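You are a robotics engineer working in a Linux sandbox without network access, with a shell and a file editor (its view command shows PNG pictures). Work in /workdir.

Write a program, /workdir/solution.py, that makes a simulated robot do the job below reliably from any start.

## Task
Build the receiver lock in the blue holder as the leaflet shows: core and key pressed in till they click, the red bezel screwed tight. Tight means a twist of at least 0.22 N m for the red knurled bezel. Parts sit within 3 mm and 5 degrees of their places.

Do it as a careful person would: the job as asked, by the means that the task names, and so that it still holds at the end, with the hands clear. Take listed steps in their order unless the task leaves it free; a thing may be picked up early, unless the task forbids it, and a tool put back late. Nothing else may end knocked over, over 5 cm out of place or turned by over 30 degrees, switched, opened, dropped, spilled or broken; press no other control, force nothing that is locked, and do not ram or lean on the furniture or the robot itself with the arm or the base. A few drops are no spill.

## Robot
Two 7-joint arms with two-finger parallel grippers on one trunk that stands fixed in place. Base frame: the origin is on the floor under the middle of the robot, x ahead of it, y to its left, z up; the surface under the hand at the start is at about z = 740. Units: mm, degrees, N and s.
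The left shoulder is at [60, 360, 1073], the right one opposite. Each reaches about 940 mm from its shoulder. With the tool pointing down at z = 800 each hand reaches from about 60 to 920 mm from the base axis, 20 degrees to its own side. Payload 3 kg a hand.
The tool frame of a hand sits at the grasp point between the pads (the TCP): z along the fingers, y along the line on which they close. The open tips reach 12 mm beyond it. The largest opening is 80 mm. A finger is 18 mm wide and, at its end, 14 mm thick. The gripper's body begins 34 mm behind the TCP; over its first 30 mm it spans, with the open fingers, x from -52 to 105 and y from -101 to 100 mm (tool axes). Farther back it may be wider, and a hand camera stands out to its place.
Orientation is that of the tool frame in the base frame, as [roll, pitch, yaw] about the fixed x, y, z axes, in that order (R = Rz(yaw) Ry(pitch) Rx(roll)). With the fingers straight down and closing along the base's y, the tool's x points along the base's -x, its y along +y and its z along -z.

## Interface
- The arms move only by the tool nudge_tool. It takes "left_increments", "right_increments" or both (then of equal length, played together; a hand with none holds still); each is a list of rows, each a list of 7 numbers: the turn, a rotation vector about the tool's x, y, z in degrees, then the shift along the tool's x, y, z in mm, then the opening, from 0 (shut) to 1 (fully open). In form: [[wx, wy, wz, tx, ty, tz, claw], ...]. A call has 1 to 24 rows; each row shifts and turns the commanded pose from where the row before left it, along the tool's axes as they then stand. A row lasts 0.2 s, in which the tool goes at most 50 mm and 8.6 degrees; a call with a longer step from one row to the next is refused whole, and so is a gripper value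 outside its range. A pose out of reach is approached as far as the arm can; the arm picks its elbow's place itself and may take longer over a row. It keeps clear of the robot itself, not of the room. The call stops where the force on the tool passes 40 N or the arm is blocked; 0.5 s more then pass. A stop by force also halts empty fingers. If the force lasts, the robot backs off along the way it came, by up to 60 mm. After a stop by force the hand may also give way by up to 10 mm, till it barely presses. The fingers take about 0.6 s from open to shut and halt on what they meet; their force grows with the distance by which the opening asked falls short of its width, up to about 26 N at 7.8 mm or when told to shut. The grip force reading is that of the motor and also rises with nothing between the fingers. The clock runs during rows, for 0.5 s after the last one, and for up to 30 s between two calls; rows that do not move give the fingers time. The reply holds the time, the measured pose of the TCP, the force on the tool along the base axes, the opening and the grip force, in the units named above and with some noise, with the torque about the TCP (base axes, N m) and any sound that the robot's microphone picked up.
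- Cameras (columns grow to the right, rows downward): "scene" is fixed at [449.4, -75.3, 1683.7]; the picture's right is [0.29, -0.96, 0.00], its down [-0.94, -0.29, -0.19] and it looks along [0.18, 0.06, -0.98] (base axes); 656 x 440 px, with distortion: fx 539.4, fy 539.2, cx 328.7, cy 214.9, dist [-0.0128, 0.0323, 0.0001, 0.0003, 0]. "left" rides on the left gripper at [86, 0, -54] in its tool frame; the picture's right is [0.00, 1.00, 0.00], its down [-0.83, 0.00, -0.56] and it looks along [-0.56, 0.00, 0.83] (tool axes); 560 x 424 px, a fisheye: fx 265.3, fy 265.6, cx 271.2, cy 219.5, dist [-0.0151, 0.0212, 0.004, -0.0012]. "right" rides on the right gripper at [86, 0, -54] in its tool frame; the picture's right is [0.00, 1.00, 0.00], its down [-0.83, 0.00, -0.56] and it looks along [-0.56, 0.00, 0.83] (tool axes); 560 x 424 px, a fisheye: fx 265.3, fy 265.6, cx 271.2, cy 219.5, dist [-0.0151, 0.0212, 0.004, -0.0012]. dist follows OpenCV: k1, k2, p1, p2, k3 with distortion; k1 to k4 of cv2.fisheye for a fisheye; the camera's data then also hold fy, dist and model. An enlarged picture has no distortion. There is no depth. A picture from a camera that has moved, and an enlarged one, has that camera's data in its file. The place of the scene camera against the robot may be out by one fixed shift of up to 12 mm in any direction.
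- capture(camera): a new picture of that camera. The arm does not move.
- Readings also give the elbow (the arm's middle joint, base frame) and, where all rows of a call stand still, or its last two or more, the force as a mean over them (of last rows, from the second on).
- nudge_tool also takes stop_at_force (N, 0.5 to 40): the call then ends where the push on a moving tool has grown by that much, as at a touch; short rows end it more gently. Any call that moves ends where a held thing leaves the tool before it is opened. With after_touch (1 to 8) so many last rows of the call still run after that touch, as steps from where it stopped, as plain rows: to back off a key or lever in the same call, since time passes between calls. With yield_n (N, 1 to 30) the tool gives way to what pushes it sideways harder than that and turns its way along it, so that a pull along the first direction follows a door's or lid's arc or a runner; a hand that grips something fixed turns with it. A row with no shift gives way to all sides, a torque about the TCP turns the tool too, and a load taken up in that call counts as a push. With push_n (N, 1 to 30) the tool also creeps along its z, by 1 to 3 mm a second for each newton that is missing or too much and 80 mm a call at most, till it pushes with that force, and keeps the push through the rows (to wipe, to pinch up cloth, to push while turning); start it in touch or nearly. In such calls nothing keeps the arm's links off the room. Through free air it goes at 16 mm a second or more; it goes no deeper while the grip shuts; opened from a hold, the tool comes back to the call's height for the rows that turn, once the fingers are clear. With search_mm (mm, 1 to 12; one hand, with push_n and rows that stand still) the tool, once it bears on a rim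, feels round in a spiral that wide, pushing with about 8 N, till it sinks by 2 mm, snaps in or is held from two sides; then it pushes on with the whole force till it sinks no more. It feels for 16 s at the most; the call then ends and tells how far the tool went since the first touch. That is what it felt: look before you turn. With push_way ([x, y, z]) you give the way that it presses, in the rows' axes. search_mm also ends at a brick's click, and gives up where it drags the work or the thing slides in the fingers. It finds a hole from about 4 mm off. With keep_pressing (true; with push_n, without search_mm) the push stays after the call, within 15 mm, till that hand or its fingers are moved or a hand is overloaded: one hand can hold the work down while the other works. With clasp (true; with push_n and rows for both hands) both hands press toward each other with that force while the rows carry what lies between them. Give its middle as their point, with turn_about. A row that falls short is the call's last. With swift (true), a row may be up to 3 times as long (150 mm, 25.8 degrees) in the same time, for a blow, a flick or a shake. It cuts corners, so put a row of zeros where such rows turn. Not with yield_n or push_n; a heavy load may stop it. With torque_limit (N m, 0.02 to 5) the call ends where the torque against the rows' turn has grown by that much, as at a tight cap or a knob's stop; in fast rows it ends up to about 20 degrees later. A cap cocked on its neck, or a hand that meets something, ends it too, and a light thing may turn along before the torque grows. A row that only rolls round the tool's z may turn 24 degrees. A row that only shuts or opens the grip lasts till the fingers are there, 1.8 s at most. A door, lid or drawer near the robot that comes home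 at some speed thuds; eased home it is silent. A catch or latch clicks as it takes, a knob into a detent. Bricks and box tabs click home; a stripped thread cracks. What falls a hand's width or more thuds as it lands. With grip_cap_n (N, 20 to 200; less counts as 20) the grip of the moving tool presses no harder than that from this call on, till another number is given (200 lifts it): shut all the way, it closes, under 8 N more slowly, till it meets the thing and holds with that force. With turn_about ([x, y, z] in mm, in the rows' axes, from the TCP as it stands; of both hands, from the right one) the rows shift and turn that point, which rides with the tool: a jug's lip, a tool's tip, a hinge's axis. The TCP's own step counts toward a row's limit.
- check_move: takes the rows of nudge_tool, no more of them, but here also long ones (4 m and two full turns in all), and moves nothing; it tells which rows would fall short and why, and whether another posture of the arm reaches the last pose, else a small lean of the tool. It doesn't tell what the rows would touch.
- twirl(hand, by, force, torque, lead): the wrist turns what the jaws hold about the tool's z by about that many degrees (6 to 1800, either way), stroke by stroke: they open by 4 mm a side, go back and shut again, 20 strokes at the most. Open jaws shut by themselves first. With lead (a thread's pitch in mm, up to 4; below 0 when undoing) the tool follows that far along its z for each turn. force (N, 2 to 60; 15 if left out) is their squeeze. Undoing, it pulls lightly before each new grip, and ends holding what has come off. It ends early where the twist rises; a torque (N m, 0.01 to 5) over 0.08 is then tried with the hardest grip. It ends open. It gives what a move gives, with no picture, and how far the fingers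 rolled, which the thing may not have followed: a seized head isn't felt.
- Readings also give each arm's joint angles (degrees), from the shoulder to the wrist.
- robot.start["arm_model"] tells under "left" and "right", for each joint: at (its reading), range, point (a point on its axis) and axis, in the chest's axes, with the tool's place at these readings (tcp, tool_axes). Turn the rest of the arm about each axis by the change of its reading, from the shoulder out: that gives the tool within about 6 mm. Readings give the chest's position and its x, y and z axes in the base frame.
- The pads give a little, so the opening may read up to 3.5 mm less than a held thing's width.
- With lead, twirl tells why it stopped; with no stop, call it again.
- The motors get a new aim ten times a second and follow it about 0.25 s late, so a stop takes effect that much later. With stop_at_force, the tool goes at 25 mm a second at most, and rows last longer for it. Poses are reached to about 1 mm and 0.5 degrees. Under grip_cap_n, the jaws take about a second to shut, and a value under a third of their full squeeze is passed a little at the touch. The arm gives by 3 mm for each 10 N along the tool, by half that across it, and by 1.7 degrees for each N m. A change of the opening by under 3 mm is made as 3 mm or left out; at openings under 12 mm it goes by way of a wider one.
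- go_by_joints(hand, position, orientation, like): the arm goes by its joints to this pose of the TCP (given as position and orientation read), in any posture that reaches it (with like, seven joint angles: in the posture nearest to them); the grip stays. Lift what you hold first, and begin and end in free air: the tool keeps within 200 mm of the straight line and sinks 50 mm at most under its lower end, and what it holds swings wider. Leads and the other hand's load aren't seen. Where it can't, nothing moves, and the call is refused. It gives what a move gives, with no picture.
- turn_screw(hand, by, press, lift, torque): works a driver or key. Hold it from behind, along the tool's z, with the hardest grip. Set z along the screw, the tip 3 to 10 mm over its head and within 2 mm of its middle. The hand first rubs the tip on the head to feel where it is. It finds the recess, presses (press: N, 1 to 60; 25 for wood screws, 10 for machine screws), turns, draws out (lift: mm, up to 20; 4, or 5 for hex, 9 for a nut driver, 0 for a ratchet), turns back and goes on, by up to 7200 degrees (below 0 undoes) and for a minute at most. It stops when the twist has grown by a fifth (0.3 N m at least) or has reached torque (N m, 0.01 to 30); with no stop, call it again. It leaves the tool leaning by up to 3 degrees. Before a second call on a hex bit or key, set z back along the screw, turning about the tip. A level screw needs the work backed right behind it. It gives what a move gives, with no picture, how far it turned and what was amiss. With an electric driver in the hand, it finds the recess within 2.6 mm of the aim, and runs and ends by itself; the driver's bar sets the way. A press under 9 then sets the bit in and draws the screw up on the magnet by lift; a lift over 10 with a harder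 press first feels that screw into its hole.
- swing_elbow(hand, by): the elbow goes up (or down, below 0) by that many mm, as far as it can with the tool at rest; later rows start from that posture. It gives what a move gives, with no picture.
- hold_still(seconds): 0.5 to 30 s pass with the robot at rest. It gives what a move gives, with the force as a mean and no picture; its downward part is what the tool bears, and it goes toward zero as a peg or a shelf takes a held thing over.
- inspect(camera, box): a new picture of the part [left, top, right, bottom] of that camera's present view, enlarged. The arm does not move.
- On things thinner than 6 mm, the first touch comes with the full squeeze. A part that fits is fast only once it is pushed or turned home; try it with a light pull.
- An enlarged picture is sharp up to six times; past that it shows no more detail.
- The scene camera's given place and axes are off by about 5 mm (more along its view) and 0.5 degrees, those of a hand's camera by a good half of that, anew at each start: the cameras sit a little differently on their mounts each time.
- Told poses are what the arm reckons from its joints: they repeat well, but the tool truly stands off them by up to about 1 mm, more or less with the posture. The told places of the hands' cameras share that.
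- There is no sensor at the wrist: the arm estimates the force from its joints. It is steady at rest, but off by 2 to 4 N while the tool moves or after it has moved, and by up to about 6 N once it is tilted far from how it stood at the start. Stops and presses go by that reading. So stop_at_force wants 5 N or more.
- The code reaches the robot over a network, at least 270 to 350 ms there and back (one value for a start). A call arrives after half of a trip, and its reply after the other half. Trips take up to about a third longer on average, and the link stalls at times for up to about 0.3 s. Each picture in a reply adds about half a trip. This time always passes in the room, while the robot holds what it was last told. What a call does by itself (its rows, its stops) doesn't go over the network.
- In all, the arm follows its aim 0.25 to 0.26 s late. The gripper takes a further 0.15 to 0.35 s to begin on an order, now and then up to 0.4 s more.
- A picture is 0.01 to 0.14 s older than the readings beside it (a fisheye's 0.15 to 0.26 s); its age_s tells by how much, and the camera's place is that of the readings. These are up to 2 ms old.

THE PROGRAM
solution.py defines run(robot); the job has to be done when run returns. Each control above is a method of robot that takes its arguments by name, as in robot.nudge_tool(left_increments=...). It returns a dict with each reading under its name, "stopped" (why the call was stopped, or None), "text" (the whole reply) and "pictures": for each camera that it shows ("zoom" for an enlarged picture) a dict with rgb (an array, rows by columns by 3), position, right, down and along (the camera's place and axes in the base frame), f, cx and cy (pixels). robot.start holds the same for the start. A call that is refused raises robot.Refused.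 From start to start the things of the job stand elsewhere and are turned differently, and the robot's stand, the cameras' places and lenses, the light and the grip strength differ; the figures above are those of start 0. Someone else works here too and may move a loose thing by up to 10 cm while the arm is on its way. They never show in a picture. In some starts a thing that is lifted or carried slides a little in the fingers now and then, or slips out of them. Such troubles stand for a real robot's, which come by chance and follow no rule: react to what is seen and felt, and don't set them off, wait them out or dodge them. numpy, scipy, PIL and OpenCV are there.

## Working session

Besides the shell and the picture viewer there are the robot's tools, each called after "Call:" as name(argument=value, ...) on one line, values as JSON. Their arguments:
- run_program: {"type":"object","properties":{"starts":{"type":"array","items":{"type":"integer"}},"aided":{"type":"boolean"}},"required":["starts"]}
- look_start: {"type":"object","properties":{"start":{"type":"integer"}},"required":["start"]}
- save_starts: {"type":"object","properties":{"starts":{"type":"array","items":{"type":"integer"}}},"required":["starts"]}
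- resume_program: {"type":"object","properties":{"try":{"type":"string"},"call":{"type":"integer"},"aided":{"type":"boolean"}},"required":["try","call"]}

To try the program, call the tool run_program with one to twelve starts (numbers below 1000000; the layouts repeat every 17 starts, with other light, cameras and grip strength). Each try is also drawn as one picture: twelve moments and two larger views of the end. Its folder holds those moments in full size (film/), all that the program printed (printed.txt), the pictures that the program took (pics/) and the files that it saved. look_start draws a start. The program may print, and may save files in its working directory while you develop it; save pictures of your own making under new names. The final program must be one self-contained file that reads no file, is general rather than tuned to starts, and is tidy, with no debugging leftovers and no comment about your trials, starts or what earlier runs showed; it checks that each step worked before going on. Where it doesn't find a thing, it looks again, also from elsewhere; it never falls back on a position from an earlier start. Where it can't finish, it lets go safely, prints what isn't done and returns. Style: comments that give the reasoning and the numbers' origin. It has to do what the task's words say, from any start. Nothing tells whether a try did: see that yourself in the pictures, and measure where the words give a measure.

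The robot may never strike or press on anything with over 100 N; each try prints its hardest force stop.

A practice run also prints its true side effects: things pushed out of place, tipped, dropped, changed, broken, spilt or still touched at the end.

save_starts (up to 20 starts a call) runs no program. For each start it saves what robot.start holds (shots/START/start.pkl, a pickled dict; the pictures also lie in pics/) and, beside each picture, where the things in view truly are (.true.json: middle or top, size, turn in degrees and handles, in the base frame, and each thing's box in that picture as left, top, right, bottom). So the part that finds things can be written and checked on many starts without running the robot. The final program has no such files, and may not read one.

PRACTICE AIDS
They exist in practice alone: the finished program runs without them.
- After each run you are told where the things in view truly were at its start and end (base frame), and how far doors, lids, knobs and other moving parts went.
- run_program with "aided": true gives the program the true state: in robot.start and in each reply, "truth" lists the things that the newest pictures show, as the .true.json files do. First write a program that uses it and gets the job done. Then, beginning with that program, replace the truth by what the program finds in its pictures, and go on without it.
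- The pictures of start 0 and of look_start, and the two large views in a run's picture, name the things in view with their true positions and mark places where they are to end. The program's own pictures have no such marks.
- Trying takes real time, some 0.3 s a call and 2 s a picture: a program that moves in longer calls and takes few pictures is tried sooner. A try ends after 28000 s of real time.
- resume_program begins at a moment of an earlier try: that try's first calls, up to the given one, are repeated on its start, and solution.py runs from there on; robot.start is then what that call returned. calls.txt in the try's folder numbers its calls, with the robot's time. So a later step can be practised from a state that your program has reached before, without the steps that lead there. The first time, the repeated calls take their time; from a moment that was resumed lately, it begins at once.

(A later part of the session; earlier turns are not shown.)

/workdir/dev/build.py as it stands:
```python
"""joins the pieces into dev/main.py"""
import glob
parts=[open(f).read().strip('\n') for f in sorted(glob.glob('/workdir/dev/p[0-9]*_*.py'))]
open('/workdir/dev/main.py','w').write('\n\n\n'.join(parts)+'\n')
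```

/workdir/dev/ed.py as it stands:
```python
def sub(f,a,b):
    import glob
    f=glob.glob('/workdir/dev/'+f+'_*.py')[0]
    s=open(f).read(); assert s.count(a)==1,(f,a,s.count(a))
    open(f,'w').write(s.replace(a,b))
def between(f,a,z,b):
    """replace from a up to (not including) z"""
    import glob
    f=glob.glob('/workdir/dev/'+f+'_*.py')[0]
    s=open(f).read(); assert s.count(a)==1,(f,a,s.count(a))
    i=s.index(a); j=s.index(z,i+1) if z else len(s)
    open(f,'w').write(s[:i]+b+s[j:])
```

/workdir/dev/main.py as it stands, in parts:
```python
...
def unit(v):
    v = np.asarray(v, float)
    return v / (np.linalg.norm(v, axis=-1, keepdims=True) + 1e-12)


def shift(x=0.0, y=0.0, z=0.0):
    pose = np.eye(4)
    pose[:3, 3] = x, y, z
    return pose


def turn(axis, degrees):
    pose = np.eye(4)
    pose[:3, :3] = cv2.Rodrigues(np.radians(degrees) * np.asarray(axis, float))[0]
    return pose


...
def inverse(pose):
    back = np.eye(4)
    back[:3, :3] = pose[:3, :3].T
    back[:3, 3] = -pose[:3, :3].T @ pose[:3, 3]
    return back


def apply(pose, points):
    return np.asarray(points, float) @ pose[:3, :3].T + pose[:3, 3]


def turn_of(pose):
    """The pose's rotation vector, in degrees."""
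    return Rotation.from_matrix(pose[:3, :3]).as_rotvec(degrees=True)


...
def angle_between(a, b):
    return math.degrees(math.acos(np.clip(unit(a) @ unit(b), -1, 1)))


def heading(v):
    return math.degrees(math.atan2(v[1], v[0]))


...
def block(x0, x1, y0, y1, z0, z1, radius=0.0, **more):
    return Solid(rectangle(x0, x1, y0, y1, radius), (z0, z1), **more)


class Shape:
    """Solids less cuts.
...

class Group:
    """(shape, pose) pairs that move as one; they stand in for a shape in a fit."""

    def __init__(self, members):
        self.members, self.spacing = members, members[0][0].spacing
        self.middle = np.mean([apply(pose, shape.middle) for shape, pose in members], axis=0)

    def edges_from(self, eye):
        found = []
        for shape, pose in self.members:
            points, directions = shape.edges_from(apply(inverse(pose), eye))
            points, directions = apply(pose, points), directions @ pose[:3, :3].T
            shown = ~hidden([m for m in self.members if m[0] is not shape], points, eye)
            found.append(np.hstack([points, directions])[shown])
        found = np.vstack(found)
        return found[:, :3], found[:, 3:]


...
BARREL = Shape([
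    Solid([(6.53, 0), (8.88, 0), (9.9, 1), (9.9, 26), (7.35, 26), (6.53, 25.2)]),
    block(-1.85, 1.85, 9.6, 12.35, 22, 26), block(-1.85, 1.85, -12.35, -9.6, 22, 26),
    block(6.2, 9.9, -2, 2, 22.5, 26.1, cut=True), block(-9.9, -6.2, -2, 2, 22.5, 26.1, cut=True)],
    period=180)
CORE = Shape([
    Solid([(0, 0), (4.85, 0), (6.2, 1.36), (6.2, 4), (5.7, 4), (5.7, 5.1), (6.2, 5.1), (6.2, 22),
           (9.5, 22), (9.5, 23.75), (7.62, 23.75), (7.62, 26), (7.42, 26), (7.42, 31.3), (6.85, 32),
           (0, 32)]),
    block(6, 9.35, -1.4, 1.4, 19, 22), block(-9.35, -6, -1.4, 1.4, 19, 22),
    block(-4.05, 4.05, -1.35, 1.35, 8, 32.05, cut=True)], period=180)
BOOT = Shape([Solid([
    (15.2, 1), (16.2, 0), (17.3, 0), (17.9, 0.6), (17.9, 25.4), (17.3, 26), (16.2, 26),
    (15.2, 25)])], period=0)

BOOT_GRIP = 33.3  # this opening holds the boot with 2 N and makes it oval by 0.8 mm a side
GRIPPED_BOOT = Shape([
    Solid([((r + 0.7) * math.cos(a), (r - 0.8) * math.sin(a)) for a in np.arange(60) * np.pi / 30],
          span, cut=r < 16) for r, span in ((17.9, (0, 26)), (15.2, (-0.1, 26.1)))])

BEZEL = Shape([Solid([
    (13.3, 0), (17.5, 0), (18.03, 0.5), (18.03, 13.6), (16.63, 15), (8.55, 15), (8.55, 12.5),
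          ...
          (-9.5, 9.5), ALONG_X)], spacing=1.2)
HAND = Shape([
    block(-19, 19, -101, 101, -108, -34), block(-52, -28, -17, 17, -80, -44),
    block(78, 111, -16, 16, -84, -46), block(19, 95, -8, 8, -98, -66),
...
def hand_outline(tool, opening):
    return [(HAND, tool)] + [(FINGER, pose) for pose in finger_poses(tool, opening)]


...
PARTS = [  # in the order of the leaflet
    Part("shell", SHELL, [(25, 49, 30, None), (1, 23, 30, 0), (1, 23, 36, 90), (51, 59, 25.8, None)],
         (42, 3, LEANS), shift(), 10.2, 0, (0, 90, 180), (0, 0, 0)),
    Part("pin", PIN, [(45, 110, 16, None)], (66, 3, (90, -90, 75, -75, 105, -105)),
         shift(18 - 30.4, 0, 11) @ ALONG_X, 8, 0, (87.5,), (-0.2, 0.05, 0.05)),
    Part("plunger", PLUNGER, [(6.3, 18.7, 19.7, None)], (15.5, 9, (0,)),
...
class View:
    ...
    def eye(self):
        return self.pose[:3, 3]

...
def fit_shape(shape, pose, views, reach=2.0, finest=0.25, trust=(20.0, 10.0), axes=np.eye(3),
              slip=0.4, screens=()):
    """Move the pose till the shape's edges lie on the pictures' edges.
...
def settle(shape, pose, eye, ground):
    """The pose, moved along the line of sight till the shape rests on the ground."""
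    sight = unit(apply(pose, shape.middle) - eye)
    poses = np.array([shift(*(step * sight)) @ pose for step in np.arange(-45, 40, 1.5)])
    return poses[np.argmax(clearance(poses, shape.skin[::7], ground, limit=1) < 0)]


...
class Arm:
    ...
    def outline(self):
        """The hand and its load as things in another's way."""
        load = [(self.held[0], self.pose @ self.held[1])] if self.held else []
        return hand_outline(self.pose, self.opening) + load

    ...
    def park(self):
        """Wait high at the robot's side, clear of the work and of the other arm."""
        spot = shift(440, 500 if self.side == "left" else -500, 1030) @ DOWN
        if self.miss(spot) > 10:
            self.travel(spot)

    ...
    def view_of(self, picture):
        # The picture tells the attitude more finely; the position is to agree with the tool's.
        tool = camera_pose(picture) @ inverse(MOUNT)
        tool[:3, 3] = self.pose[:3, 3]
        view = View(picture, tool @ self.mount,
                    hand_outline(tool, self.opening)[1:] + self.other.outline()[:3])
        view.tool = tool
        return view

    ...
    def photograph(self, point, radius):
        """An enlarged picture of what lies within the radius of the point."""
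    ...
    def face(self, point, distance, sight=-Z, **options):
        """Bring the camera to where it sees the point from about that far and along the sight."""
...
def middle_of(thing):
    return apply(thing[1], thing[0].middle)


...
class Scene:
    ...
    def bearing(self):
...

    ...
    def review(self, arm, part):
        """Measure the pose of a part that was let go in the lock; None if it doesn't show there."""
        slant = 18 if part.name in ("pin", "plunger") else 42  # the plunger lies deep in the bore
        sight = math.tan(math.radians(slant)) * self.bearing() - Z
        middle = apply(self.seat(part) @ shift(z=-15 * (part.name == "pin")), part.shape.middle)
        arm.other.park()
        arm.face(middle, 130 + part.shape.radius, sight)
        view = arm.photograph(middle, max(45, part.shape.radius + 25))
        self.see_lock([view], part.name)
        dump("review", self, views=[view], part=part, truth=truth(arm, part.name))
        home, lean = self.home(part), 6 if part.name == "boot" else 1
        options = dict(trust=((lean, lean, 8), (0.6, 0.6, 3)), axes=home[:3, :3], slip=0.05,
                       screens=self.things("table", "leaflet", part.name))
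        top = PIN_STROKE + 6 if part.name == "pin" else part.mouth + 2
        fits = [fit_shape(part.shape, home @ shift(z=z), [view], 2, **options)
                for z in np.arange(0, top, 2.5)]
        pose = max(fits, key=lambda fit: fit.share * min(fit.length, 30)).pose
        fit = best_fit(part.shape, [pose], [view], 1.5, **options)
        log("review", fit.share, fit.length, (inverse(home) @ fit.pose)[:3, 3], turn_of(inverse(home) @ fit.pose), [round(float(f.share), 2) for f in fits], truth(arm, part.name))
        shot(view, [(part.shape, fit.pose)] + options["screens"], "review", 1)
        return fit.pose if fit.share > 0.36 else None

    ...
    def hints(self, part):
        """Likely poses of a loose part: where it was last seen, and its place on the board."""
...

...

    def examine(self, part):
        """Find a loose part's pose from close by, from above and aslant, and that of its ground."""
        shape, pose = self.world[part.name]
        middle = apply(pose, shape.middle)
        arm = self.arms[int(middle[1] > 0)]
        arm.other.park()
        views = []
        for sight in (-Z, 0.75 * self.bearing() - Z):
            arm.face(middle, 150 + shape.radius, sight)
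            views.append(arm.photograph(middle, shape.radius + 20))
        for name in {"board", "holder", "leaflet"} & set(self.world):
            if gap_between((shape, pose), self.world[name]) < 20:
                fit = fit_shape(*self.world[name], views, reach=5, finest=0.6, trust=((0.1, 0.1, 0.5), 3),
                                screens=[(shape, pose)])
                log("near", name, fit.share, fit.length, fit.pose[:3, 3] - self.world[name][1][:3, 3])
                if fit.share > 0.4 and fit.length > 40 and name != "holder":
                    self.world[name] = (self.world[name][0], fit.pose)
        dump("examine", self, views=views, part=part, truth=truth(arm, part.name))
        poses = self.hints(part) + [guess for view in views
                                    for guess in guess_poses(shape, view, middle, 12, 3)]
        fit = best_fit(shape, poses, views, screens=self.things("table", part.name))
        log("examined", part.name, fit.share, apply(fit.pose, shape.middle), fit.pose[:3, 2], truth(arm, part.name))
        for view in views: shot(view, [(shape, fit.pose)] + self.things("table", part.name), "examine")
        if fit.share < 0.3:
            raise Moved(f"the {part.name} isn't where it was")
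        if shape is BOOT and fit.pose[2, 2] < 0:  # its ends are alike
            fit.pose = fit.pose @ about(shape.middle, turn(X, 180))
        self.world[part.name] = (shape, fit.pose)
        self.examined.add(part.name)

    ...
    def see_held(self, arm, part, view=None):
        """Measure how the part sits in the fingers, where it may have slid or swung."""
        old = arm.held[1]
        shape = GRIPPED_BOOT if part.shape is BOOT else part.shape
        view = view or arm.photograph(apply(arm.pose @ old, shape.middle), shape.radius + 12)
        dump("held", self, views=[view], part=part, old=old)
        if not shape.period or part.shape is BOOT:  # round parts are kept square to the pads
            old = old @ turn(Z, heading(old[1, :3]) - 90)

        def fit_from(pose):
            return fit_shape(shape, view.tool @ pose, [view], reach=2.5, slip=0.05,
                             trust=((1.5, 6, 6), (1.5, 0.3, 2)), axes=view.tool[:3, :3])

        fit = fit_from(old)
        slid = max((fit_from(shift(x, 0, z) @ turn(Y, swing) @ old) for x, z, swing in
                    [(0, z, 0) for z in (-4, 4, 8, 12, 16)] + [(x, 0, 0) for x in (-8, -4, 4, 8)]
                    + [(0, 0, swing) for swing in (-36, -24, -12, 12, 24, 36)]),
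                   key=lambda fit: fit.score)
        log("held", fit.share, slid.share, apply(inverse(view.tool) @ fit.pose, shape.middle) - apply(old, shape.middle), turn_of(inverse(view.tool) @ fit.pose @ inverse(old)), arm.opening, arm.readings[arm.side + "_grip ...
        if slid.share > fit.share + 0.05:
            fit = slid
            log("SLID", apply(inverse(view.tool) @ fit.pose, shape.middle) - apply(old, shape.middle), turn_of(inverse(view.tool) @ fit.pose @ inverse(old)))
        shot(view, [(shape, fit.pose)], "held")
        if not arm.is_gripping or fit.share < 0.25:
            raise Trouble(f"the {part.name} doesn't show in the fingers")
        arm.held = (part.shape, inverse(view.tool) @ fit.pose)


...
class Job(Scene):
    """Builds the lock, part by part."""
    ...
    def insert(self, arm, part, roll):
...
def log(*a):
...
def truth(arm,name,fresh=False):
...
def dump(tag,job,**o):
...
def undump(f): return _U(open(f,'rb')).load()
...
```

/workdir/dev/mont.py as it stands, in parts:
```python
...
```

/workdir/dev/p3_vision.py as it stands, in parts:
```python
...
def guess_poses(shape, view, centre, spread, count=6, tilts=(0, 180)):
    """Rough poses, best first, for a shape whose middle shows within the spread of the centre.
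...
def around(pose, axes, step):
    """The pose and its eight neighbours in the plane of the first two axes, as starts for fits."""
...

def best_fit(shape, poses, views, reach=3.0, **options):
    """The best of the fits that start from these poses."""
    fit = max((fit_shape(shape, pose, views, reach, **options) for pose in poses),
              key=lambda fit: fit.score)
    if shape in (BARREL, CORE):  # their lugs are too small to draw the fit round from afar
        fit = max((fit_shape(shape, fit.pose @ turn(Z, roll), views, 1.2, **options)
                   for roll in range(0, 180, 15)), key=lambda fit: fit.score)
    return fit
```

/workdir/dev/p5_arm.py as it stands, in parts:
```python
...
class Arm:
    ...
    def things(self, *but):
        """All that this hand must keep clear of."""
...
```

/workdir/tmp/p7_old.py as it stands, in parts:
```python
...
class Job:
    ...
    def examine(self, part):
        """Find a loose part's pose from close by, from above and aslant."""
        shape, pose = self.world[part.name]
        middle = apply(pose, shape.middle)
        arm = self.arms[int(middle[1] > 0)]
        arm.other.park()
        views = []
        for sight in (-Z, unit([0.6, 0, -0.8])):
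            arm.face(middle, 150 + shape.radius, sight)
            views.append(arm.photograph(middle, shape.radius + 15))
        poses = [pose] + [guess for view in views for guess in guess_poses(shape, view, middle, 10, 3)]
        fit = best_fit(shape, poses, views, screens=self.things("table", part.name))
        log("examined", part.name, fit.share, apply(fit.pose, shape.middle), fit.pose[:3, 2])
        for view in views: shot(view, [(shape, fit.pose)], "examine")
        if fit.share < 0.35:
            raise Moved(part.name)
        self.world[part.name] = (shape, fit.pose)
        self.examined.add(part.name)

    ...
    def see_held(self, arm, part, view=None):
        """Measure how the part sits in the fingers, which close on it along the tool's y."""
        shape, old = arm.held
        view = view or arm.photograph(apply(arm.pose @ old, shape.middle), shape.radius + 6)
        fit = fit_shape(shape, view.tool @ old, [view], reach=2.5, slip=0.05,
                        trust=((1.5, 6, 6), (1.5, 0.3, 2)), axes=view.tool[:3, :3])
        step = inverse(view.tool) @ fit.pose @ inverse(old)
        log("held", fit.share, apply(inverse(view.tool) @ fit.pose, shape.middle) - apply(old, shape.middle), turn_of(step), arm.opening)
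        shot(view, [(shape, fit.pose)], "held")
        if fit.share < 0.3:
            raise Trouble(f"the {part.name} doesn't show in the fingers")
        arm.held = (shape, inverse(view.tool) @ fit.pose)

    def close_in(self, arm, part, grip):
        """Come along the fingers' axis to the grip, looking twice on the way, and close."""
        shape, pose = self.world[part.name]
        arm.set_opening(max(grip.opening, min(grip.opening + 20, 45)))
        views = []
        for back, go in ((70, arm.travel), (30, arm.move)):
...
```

View /workdir/tmp/m.png

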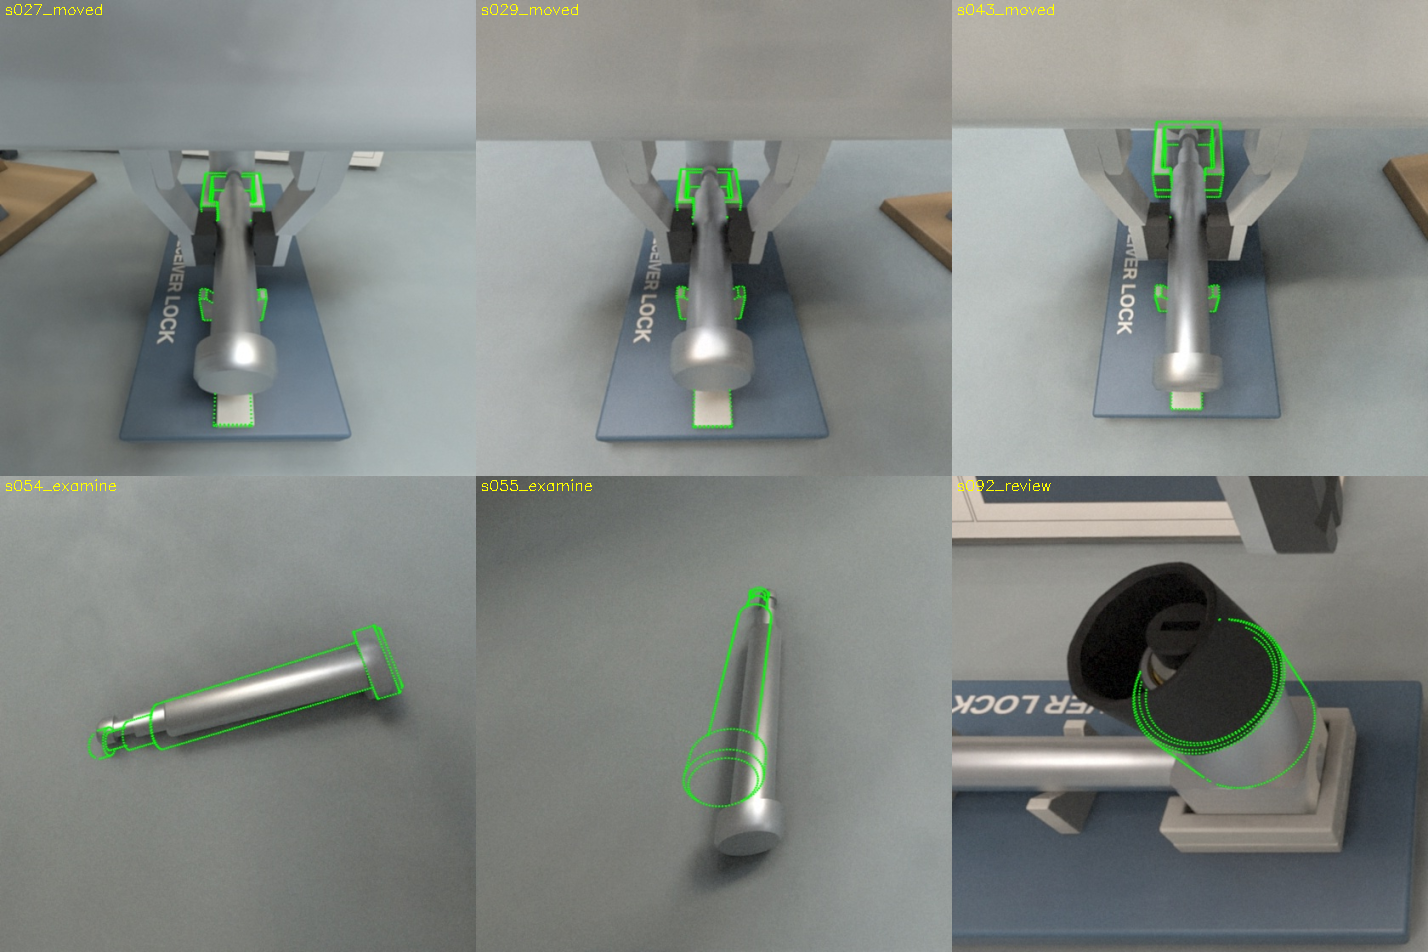

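```bash
cd /workdir/dev && python3 - <<'E'
from ed import *
sub('p2','''HAND = Shape([
    block(-19, 19, -101, 101, -108, -34), block(-52''','''PALM = Shape([block(-20, 20, -101, 101, -108, -33)], spacing=5)  # hides the top of the hand's view
HAND = Shape([
    *PALM.solids, block(-52''')
sub('p5','''                    hand_outline(tool, self.opening)[1:] + self.other.outline()[:3])''','''                    [(PALM, tool), *hand_outline(tool, self.opening)[1:], *self.other.outline()[:3]])''')
between('p2','BOOT_GRIP = 33.3','BEZEL = Shape','''BOOT_GRIP = 33.5  # the pads touch the boot at a reading of 35; this holds it with about 2 N

''')
sub('p1','''class Group:''','''class Oval:
    """A ring that is squeezed along y by a fraction; it stands in for a shape in a fit."""

    def __init__(self, shape, squeeze):
        self.shape, self.spacing, self.middle = shape, shape.spacing, shape.middle
        self.scale = np.array([1 + 0.92 * squeeze, 1 - squeeze, 1])  # as for any thin ring

    def edges_from(self, eye):
        points, directions = self.shape.edges_from(eye / self.scale)
        return points * self.scale, unit(directions * self.scale)


class Group:''')
sub('p7','''        shape = GRIPPED_BOOT if part.shape is BOOT else part.shape
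        view = view or arm.photograph(apply(arm.pose @ old, shape.middle), shape.radius + 12)
        dump("held", self, views=[view], part=part, old=old)
        if not shape.period or part.shape is BOOT:  # round''','''        shape = Oval(BOOT, (35 - arm.opening) / 35) if part.shape is BOOT else part.shape
        view = view or arm.photograph(apply(arm.pose @ old, shape.middle), part.shape.radius + 12)
        dump("held", self, views=[view], part=part, old=old, opening=arm.opening)
        if not part.shape.period:  # round''')
between('p7','    def examine(self, part):','        for name in {"board"','''    def examine(self, part):
        """Look at a loose part from close by, from above and aslant."""
        middle = middle_of(self.world[part.name])
        arm = self.arms[int(middle[1] > 0)]
        arm.other.park()
        views = []
        for sight in (-Z, 0.75 * self.bearing() - Z):
            arm.face(middle, 150 + part.shape.radius, sight)
            views.append(arm.photograph(middle, part.shape.radius + 20))
        dump("examine", self, views=views, part=part, truth=truth(arm, part.name))
        log("truly", truth(arm, part.name))
        self.locate(part, views)

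    def locate(self, part, views):
        """Find a loose part's pose in close views, and that of the fixtures next to it."""
        shape, pose = self.world[part.name]
        middle = apply(pose, shape.middle)
''')
sub('p7','''        dump("examine", self, views=views, part=part, truth=truth(arm, part.name))
        poses = self''','''        poses = self''')
sub('p7',''', fit.pose[:3, 2], truth(arm, part.name))
        for view in views: shot''',''', fit.pose[:3, 2])
        for view in views: shot''')
E
cat > off.py <<'E'
"""offline helpers for dumps"""
import main,glob,numpy as np,sys
from main import *
np.set_printoptions(precision=2,suppress=True,linewidth=170)
main.GRIPPED_BOOT=BOOT
LOG=[]
main.dump=lambda *a,**k:None
realshot=main.shot
main.shot=lambda *a,**k:None
main.log=lambda *a:LOG.append(a)
def scene(d):
    s=Job.__new__(Job); s.world=dict(d['world']); s.built=dict(d['built']); s.examined=set(); s.troubles=0; s.doubts=0; s.arms=[]
    for v in d.get('views',[]):
        if not any(x[0] is PALM for x in v.screens): v.screens.insert(0,(PALM,v.tool))
    return s
def dumps(pat,tag):
    for f in sorted(glob.glob(f'/workdir/runs/{pat}/d*_{tag}.pkl')): yield f[14:-4],undump(f)
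E
cat > t18.py <<'E'
from off import *
for f,d in dumps('021*','held'):
    if d['part'].name!='boot': continue
    import os
    n=int(f.split('/d')[1][:3])
    if not glob.glob(f'/workdir/runs/{f.split("/")[0]}/d{n-1:03d}_aim.pkl'): continue
    v=d['views'][0]; old=d['old']; old=old@turn(Z,heading(old[1,:3])-90)
    print(f)
    for sq in (0,0.5,1,1.5,2,2.5,3,3.5):
        fit=fit_shape(Oval(BOOT,sq/35),v.tool@old,[v],reach=2.5,slip=0.05,trust=((1.5,6,6),(1.5,0.3,2)),axes=v.tool[:3,:3])
        fx=fit_shape(Oval(BOOT,sq/35),v.tool@old,[v],reach=2.5,slip=0.05,trust=((1,1,1),(0.1,0.1,2)),axes=v.tool[:3,:3])
        q=inverse(v.tool)@fit.pose; r=inverse(v.tool)@fx.pose
        print('  ',sq,round(fit.share,2),apply(q,BOOT.middle)-apply(old,BOOT.middle),turn_of(q@inverse(old)),'|',round(fx.share,2),apply(r,BOOT.middle)-apply(old,BOOT.middle))
E
python3 build.py; python3 t18.py; grep -h "closed 3[234]" ../runs/021*/out.txt | awk '$5<10 || $4<10' | head -20
```

```text
021_start0/d086_held
   0 0.35 [-1.48 -0.23  1.19] [ 0.74 -0.09  0.03] | 0.37 [ 0.03  0.03 -0.13]
   0.5 0.43 [-1.86 -0.2   1.54] [ 0.39  0.2  -3.82] | 0.37 [-0.01 -0.02 -0.12]
   1 0.49 [-1.85 -0.05  1.57] [ 0.21  0.49 -3.21] | 0.35 [-0.03 -0.01 -0.1 ]
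   1.5 0.51 [-1.56 -0.01  1.34] [-0.05  0.85  0.13] | 0.37 [-0.04 -0.08 -0.02]
   2 0.43 [-0.48  0.06  0.37] [-0.07  1.02 -2.56] | 0.42 [-0.03  0.01  0.03]
   2.5 0.39 [ 0.35  0.09 -0.22] [-0.07  1.47 -1.55] | 0.38 [0.03 0.05 0.02]
   3 0.34 [-0.01 -0.14  0.1 ] [ 0.59  1.72 -1.46] | 0.33 [-0.01 -0.04  0.09]
   3.5 0.32 [-0.28 -0.31  0.31] [0.48 2.05 0.06] | 0.31 [ 0.01 -0.06  0.11]
021_start2/d074_held
   0 0.54 [1.39 0.16 0.67] [-0.02  1.64  0.13] | 0.62 [-0.02  0.01  1.79]
   0.5 0.59 [1.23 0.43 0.77] [-0.03  1.62  0.44] | 0.65 [-0.04  0.05  1.8 ]
   1 0.59 [0.91 0.12 0.96] [-0.2   1.56  0.12] | 0.67 [-0.03 -0.05  1.79]
   1.5 0.64 [ 0.91 -0.07  0.93] [-0.07  1.63  0.04] | 0.62 [ 0.05 -0.    1.74]
   2 0.64 [ 1.6  -0.11  0.51] [-0.02  1.74 -0.02] | 0.47 [0.08 0.04 1.47]
   2.5 0.6 [ 1.7  -0.31  0.46] [0.3  1.77 0.6 ] | 0.47 [ 0.06 -0.01  1.46]
   3 0.57 [ 1.45 -0.02  0.62] [0.05 1.72 0.45] | 0.48 [0.05 0.01 1.44]
   3.5 0.49 [1.65 0.04 0.44] [0.04 1.98 1.15] | 0.47 [0.03 0.01 1.43]
021_start2/d078_held
   0 0.27 [-0.41  0.06  0.33] [ 0.07  1.99 -0.03] | 0.22 [-0.04 -0.01 -0.11]
   0.5 0.28 [-0.67  0.05  0.46] [-0.33  2.34 -0.51] | 0.22 [-0.05  0.01 -0.18]
   1 0.29 [-1.95  0.14  1.52] [-0.2   0.76  0.66] | 0.21 [-0.02  0.02 -0.15]
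   1.5 0.37 [-2.77  0.05  2.07] [-0.04  0.65 -1.84] | 0.21 [-0.    0.02 -0.17]
   2 0.41 [-2.81  0.04  2.08] [ 0.19  1.01 -2.2 ] | 0.21 [-0.   -0.   -0.18]
   2.5 0.41 [-2.72  0.02  1.94] [-0.5   1.53 -0.98] | 0.22 [-0.02 -0.02 -0.09]
   3 0.37 [-1.88 -0.06  1.22] [-0.99  3.6  -2.11] | 0.28 [-0.03  0.11 -0.01]
   3.5 0.32 [-0.3  -0.04  0.42] [-0.47  2.81 -0.75] | 0.29 [-0.05  0.01  0.12]
021_start3/d065_held
   0 0.34 [-0.94  0.06  0.89] [-0.3  -0.06 -0.01] | 0.31 [-0.04  0.04  0.25]
   0.5 0.38 [-1.57 -0.32  1.28] [-0.55  0.02  0.03] | 0.28 [-0.    0.03  0.38]
   1 0.42 [-2.09 -0.19  1.59] [-0.28  0.09 -2.81] | 0.29 [-0.01 -0.03  0.45]
   1.5 0.49 [-2.58  0.05  1.86] [ 0.25  0.29 -0.91] | 0.33 [-0.02 -0.07  0.49]
   2 0.52 [-2.66  0.07  1.86] [-0.05  0.69 -0.56] | 0.35 [-0.03 -0.01  0.48]
   2.5 0.47 [-1.95  0.02  1.44] [-0.22  1.38 -0.68] | 0.39 [-0.03  0.06  0.48]
   3 0.43 [-0.63  0.01  0.75] [-0.27  2.   -0.29] | 0.43 [-0.01  0.06  0.44]
   3.5 0.42 [0.72 0.   0.02] [-0.33  2.76 -0.12] | 0.4 [ 0.04 -0.02  0.36]
021_start3/d078_held
   0 0.34 [-0.64  0.04  0.3 ] [ 0.15  1.46 -0.07] | 0.32 [-0.02  0.05 -0.02]
   0.5 0.35 [-1.1  -0.06  0.6 ] [ 1.01  1.57 -0.78] | 0.32 [-0.03  0.02 -0.17]
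   1 0.42 [-1.69 -0.25  1.03] [0.31 0.38 4.18] | 0.31 [-0.01  0.05 -0.16]
   1.5 0.51 [-2.55  0.16  1.66] [-0.51  0.55  0.86] | 0.3 [-0.01  0.01 -0.14]
   2 0.53 [-2.25  0.15  1.47] [-0.37  0.95  0.85] | 0.34 [-0.02 -0.07 -0.08]
   2.5 0.43 [-1.77  0.07  0.86] [-0.02  0.61  2.42] | 0.36 [-0.01  0.04 -0.09]
   3 0.36 [-0.74  0.08  0.32] [ 0.32  1.27 -0.25] | 0.37 [ 0.01  0.07 -0.07]
   3.5 0.38 [ 1.42  0.12 -0.79] [-0.2   2.39  1.53] | 0.34 [ 0.01 -0.01 -0.11]
021_start6/d065_held
   0 0.24 [-0.74  0.21 -0.31] [-1.12  0.47  0.25] | 0.24 [-0.03 -0.04 -0.95]
   0.5 0.26 [-0.81  0.03 -0.46] [-0.09  0.37  0.78] | 0.23 [-0.04 -0.03 -0.92]
   1 0.28 [-1.19 -0.02 -0.27] [-0.4   0.59  4.13] | 0.23 [-0.02 -0.02 -0.91]
   1.5 0.34 [-2.75 -0.12  1.1 ] [ 0.8   0.97 -1.97] | 0.22 [-0.01 -0.04 -0.93]
   2 0.4 [-2.73  0.01  1.1 ] [ 0.48  1.18 -0.62] | 0.21 [-0.   -0.05 -0.91]
   2.5 0.38 [-2.13  0.09  0.38] [-0.05  1.12 -5.42] | 0.25 [-0.03  0.09 -0.81]
   3 0.33 [-1.62  0.03  0.03] [-0.64  1.94 -4.71] | 0.27 [-0.02 -0.   -0.83]
   3.5 0.29 [-0.64  0.01 -0.51] [-0.7   2.5  -2.84] | 0.28 [-0.02  0.01 -0.81]
021_start7/d071_held
   0 0.52 [-0.45 -0.11  0.43] [-0.03  0.4  -4.69] | 0.51 [-0.09 -0.05  0.22]
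   0.5 0.49 [-0.13 -0.07  0.2 ] [ 0.25  0.88 -2.34] | 0.49 [-0.03 -0.06  0.13]
   1 0.41 [ 0.16  0.06 -0.22] [-0.07  0.56  1.  ] | 0.41 [ 0.01  0.05 -0.15]
   1.5 0.38 [ 1.34  0.03 -0.86] [ 0.08  1.46 -0.07] | 0.34 [-0.01 -0.   -0.1 ]
   2 0.32 [ 0.87  0.06 -0.59] [-0.94  1.55  2.23] | 0.29 [-0.01  0.02 -0.09]
   2.5 0.27 [-0.07  0.01 -0.03] [-0.46  1.36 -0.04] | 0.24 [-0.01 -0.03 -0.41]
   3 0.26 [-0.94 -0.05  0.18] [ 1.29  1.02 -1.98] | 0.23 [-0.01 -0.01 -0.55]
   3.5 0.25 [-0.97  0.09  0.13] [ 1.41  1.25 -1.65] | 0.23 [ 0.    0.   -0.61]
021_start8/d073_held
   0 0.56 [0.11 0.1  0.61] [-0.26  0.2   0.03] | 0.55 [0.03 0.07 0.66]
   0.5 0.5 [0.43 0.14 0.4 ] [-0.39  0.57 -1.23] | 0.49 [0.01 0.   0.66]
   1 0.41 [ 0.58  0.09 -0.02] [-0.23  0.17 -2.59] | 0.4 [ 0.01 -0.02  0.37]
   1.5 0.37 [ 0.8   0.07 -0.15] [ 0.14  0.58 -2.02] | 0.35 [-0.   -0.04  0.35]
   2 0.33 [ 0.96 -0.11 -0.15] [0.15 1.08 1.93] | 0.3 [ 0.01 -0.07  0.34]
   2.5 0.32 [ 0.99 -0.3  -0.15] [-0.41  1.54  2.85] | 0.26 [-0.   -0.01  0.25]
   3 0.28 [ 0.56 -0.15  0.02] [-1.06  1.66  0.08] | 0.24 [-0.01 -0.03 -0.07]
   3.5 0.24 [-0.61 -0.08  0.41] [-0.37  0.75 -1.95] | 0.24 [-0.01 -0.03 -0.08]
021_start8/d082_held
   0 0.36 [-1.07  0.29  0.37] [-0.69 -0.    0.07] | 0.35 [-0.   -0.05 -0.67]
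   0.5 0.41 [-1.5   0.14  0.72] [-0.06  0.34  2.1 ] | 0.37 [ 0.01 -0.01 -0.68]
   1 0.5 [-1.45  0.02  0.71] [-0.13  0.68  1.67] | 0.39 [-0.04  0.06 -0.64]
   1.5 0.53 [-1.09 -0.04  0.46] [0.02 1.07 1.03] | 0.45 [-0.1   0.04 -0.56]
   2 0.49 [-0.58 -0.13 -0.22] [-0.01  0.73  3.99] | 0.46 [-0.03 -0.03 -0.55]
   2.5 0.42 [ 0.66 -0.14 -0.91] [0.12 1.57 2.57] | 0.4 [ 0.02  0.01 -0.52]
   3 0.4 [ 1.67 -0.11 -1.48] [0.21 2.32 1.04] | 0.34 [ 0.01  0.08 -0.47]
   3.5 0.33 [ 0.82  0.21 -0.92] [-0.46  2.33  0.17] | 0.3 [ 0.    0.08 -0.45]
021_start8/d093_held
   0 0.5 [ 0.14  0.04 -0.15] [-0.11  0.53  0.02] | 0.49 [ 0.03  0.03 -0.08]
   0.5 0.42 [ 0.51  0.04 -0.59] [ 0.01  2.53 -0.53] | 0.43 [ 0.02 -0.07 -0.12]
   1 0.36 [ 0.66 -0.11 -1.04] [ 0.32  2.13 -0.1 ] | 0.36 [-0.    0.03 -0.39]
   1.5 0.34 [ 0.63 -0.16 -0.71] [ 0.67  0.96 -2.85] | 0.33 [ 0.01 -0.03 -0.36]
   2 0.32 [ 0.86 -0.27 -0.83] [ 0.73  1.39 -2.52] | 0.29 [ 0.   -0.04 -0.32]
   2.5 0.31 [ 0.38 -0.33 -0.59] [-1.06  1.81  0.31] | 0.26 [-0.   -0.04 -0.32]
   3 0.29 [ 0.26 -0.24 -0.49] [-0.98  2.06 -1.5 ] | 0.24 [-0.01 -0.   -1.01]
   3.5 0.27 [ 0.16 -0.11 -0.39] [-0.8   2.34 -2.8 ] | 0.24 [-0.01  0.   -1.06]
[ 881] closed 33.5 2.3 [-0.2 -1.1  2.8]
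[ 785] closed 33.8 1.2 [-1.1  0.4 -1.2]
[ 835] closed 32.3 2.3 [1.6 1.4 1. ]
[ 688] closed 32.4 1.7 [-0.7  1.4  0.3]
[ 804] closed 32.2 2.7 [-0.3  0.6 -0.3]
[ 680] closed 32.8 2.8 [2.6 0.7 1.3]
[ 743] closed 34.3 4.5 [-0.1 -1.   0.9]
[ 749] closed 33.7 1.8 [0.7 0.9 2. ]
[ 848] closed 33.9 2.0 [-0.5 -1.5 -1. ]
[ 927] closed 34.8 8.9 [-0.6 -1.1 -0.2]
```

```bash
cd /workdir/dev && python3 - <<'E'
from ed import *
between('p1','class Oval:','class Group:','')
between('p7','''        old = arm.held[1]
        shape = Oval''','        log("held"','''        shape, old = arm.held
        view = view or arm.photograph(apply(arm.pose @ old, shape.middle), shape.radius + 12)
        dump("held", self, views=[view], part=part, old=old, opening=arm.opening)
        if not shape.period:  # round parts are kept square to the pads
            old = old @ turn(Z, heading(old[1, :3]) - 90)
        down = unit(-view.tool[2, :3] * [1, 0, 1])
        slides, trust = [shift(*(way * down)) for way in (4, 8, 12, 16)], ((1.5, 6, 6), (1.5, 0.3, 2))
        if shape is BOOT:  # squeezed, it looks smaller, which a free fit would take for farther
            trust = 1, 0.1 + 2 * np.abs(down)
        else:
            slides += [shift(x, 0, z) for x, z in ((-8, 0), (-4, 0), (4, 0), (8, 0), (0, -4), (0, 4))]
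            slides += [turn(Y, swing) for swing in (-36, -24, -12, 12, 24, 36)]
        fit, slid = (best_fit(shape, [view.tool @ slide @ old for slide in starts], [view], 2.5,
                              slip=0.05, trust=trust, axes=view.tool[:3, :3])
                     for starts in ([np.eye(4)], slides))
''')
sub('p3','''    fit = max((fit_shape(shape, pose, views, reach, **options) for pose in poses),
              key=lambda fit: fit.score)
    if shape in (BARREL, CORE):  # their lugs are too small to draw the fit round from afar
        fit = max((fit_shape(shape, fit.pose @ turn(Z, roll), views, 1.2, **options)
                   for roll in range(0, 180, 15)), key=lambda fit: fit.score)
    return fit''','''    return max((fit_shape(shape, pose, views, reach, **options) for pose in poses),
               key=lambda fit: fit.score)


def best_roll(shape, pose, views, **options):
    """The lugs of barrel and core are too small to draw a fit round from afar."""
    rolls = range(0, 180, 15) if shape in (BARREL, CORE) else [0]
    return best_fit(shape, [pose @ turn(Z, roll) for roll in rolls], views, 1.2, **options)''')
sub('p7','fit = best_fit(part.shape, [pose], [view], 1.5, **options)','fit = best_roll(part.shape, pose, [view], **options)')
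between('p7','        poses = self.hints(part) + [guess','        log("examined"','''        ground, screens = self.things(*(p.name for p in PARTS)), self.things("table", part.name)
        guesses = [(view, guess) for view in views for guess in guess_poses(shape, view, middle, 12, 3)]
        poses = self.hints(part) + [guess for _, guess in guesses] + [
            settle(shape, fit_shape(shape, guess, [view], 3, 1, screens=screens).pose, view.eye, ground)
            for view, guess in guesses + [(view, pose) for view in views]]
        fit = best_fit(shape, poses, views, screens=screens)
        fit = best_fit(shape, around(fit.pose, views[-1].pose, 2), views, 1.5, screens=screens)
        fit = best_roll(shape, fit.pose, views, screens=screens)
''')
E
cat > t19.py <<'E'
from off import *
import time
k=int(sys.argv[2]); 
for i,(f,d) in enumerate(dumps(sys.argv[1],'examine')):
    if i%2!=k: continue
    s=scene(d); part=d['part']; LOG.clear(); t=time.time()
    try: s.locate(part,d['views'])
    except Trouble as e: pass
    _,_,share,mid,ax=[l for l in LOG if l[0]=='examined'][0]
    T=d['truth']
    if T:
        e=mid-T[0][0]; tilt=angle_between(ax,Z); dt=tilt-T[0][1]
        if part.name=='boot': dt=min(abs(dt),abs(180-tilt-T[0][1]))
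        bad=np.abs(e).max()>2 or abs(dt)>3
    else: e=dt=0; bad=True
    print(f,part.name,round(share,2),e,round(dt),'BAD' if bad else '',round(time.time()-t,1),flush=True)
E
python3 build.py; for k in 0 1; do OMP_NUM_THREADS=1 python3 t19.py '021*' $k > ../tmp/e$k.txt & done; wait; cat ../tmp/e?.txt | sort | awk '{n[$2]++; if(!($2 in m)||$3<m[$2])m[$2]=$3} /BAD/{print} $3<0.4&&!/BAD/{print} END{for(k in n)print k,n[k],m[k]}'
```

```text
021_start5/d047_examine pin 0.3 [0.83 0.18 0.17] 1  1.1
021_start5/d051_examine pin 0.39 [ 0.65 -0.37  0.34] 0  1.1
021_start5/d055_examine pin 0.23 [ 0.03 -0.44 -0.82] 5 BAD 1.1
021_start6/d044_examine core 0.23 [ -49.47 -239.1    23.3 ] 76 BAD 1.7
021_start8/d028_examine plunger 0.81 0 0 BAD 0.9
core 11 0.23
barrel 6 0.63
key 3 0.45
bezel 3 0.76
plunger 9 0.55
pin 17 0.23
shell 8 0.52
boot 9 0.48
```

```bash
cd /workdir/runs; cat ../tmp/e?.txt | sort | grep "pin\|core" | cut -c1-70 | paste - - ; dev=../dev; sed -n '168,182p' 021_start6/out.txt | cut -c1-170; cd ../dev; cat > t20.py <<'E'
from off import *
import os; os.chdir('/workdir/tmp'); main.shot=realshot
for f in sys.argv[1:]:
    d=undump('/workdir/runs/'+f+'.pkl'); s=scene(d)
    try: s.locate(d['part'],d['views'])
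    except Trouble: pass
    print(d['truth'])
E
rm -f ../tmp/s0*jpg; python3 t20.py 021_start5/d047_examine 021_start5/d055_examine 021_start6/d044_examine; python3 mont.py ../tmp/m.png 3 0.85 ../tmp/s00[1-6]_examine.jpg
```

```text
021_start0/d012_examine pin 0.46 [-0.2  -0.05  0.17] 0  2.0	021_start0/d016_examine pin 0.46 [-1.35 -1.21  0.12] -1  1.6
021_start0/d020_examine pin 0.41 [ 0.36 -0.14  0.36] 0  1.4	021_start0/d064_examine core 0.55 [-0.19 -0.86  0.49] 0  4.1
021_start0/d069_examine core 0.57 [ 0.01 -0.27  0.63] 0  3.9	021_start1/d013_examine pin 0.52 [ 0.91 -0.02  0.98] 0  1.2
021_start1/d014_examine core 0.62 [ 0.97 -0.03  1.26] 0  1.7	021_start2/d012_examine pin 0.46 [-0.46 -0.85  1.55] 0  1.3
021_start2/d052_examine core 0.64 [-0.29 -0.26  0.99] 1  1.8	021_start2/d057_examine core 0.63 [1.33 0.57 1.83] 0  1.8
021_start3/d012_examine pin 0.42 [-0.25 -0.41  0.07] 0  1.3	021_start3/d048_examine core 0.6 [ 0.07 -1.08 -0.12] 0  1.9
021_start5/d016_examine pin 0.42 [-0.49 -0.72  0.1 ] 0  1.2	021_start5/d017_examine core 0.5 [ 0.43 -0.61  0.07] 0  1.7
021_start5/d034_examine pin 0.5 [ 0.35 -0.89 -0.08] 0  1.2	021_start5/d047_examine pin 0.3 [0.83 0.18 0.17] 1  1.1
021_start5/d051_examine pin 0.39 [ 0.65 -0.37  0.34] 0  1.1	021_start5/d053_examine pin 0.41 [0.59 0.49 0.97] 0  1.1
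021_start5/d055_examine pin 0.23 [ 0.03 -0.44 -0.82] 5 BAD 1.1	021_start5/d059_examine pin 0.4 [0.85 0.15 0.54] 0  1.1
021_start5/d061_examine pin 0.45 [-0.03 -0.72  0.49] 0  1.1	021_start6/d012_examine pin 0.44 [-0.13 -0.65  0.23] 0  1.2
021_start6/d044_examine core 0.23 [ -49.47 -239.1    23.3 ] 76 BAD 1.7	021_start6/d046_examine core 0.56 [0.33 0.37 1.32] 0  1.8
021_start7/d018_examine pin 0.41 [-0.3  -0.42  0.78] 0  1.2	021_start7/d054_examine core 0.55 [-0.6   0.11  1.1 ] 0  1.8
021_start8/d003_examine pin 0.53 [ 0.44 -0.43  0.46] 0  1.3	021_start8/d056_examine core 0.62 [ 0.56 -0.67  1.42] 1  1.7
    s040_target c164
[ 443] lined up [ 0.05 -0.19  1.66] [ 0.41 -0.02  0.01] [2.6 0.3 1.1]
[ 451] lowered 8.0 [-0.46 -0.21  7.66] [ 2.7  0.3 -0.1]
[ 459] holder 0.63 1919.61 [-0.37 -0.78  0.81] [-0.34  0.25 -0.28]
[ 459] lock 0.59 [ 0.08 -0.05  0.03] [-0.08 -0.11 -0.31]
[ 460] review 0.63 175.13 [ 0.75  0.31 -0.8 ] [ 0.14 -0.38 -0.34] [0.61, 0.23, 0.21, 0.08, 0.08, 0.08, 0.1, 0.12, 0.12, 0.11, 0.1, 0.09] [([567.0, -64.0, 807.0], 0, -18.0
    s041_review c173
[ 460] ===== core 334.7
[ 460] SAVED core calls 173
[ 465] near board 0.7 600.95 [-0.05 -0.36 -0.56]
[ 466] examined core 0.2 [676.86 114.53 778.74] [ 0.24 -0.23 -0.94] [([727.0, 353.0, 748.0], 81, 68.0)]
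    s042_examine c178
    s043_examine c178
core: the core isn't where it was
[ 468] TROUBLE [([727.0, 353.0, 748.0], 81, 68.0)]
    s001_examine c0
    s002_examine c0
[([527.0, 500.0, 750.0], 87, -106.0)]
    s003_examine c0
    s004_examine c0
[([527.0, 500.0, 750.0], 87, -106.0)]
    s005_examine c0
    s006_examine c0
[([727.0, 353.0, 748.0], 81, 68.0)]
```

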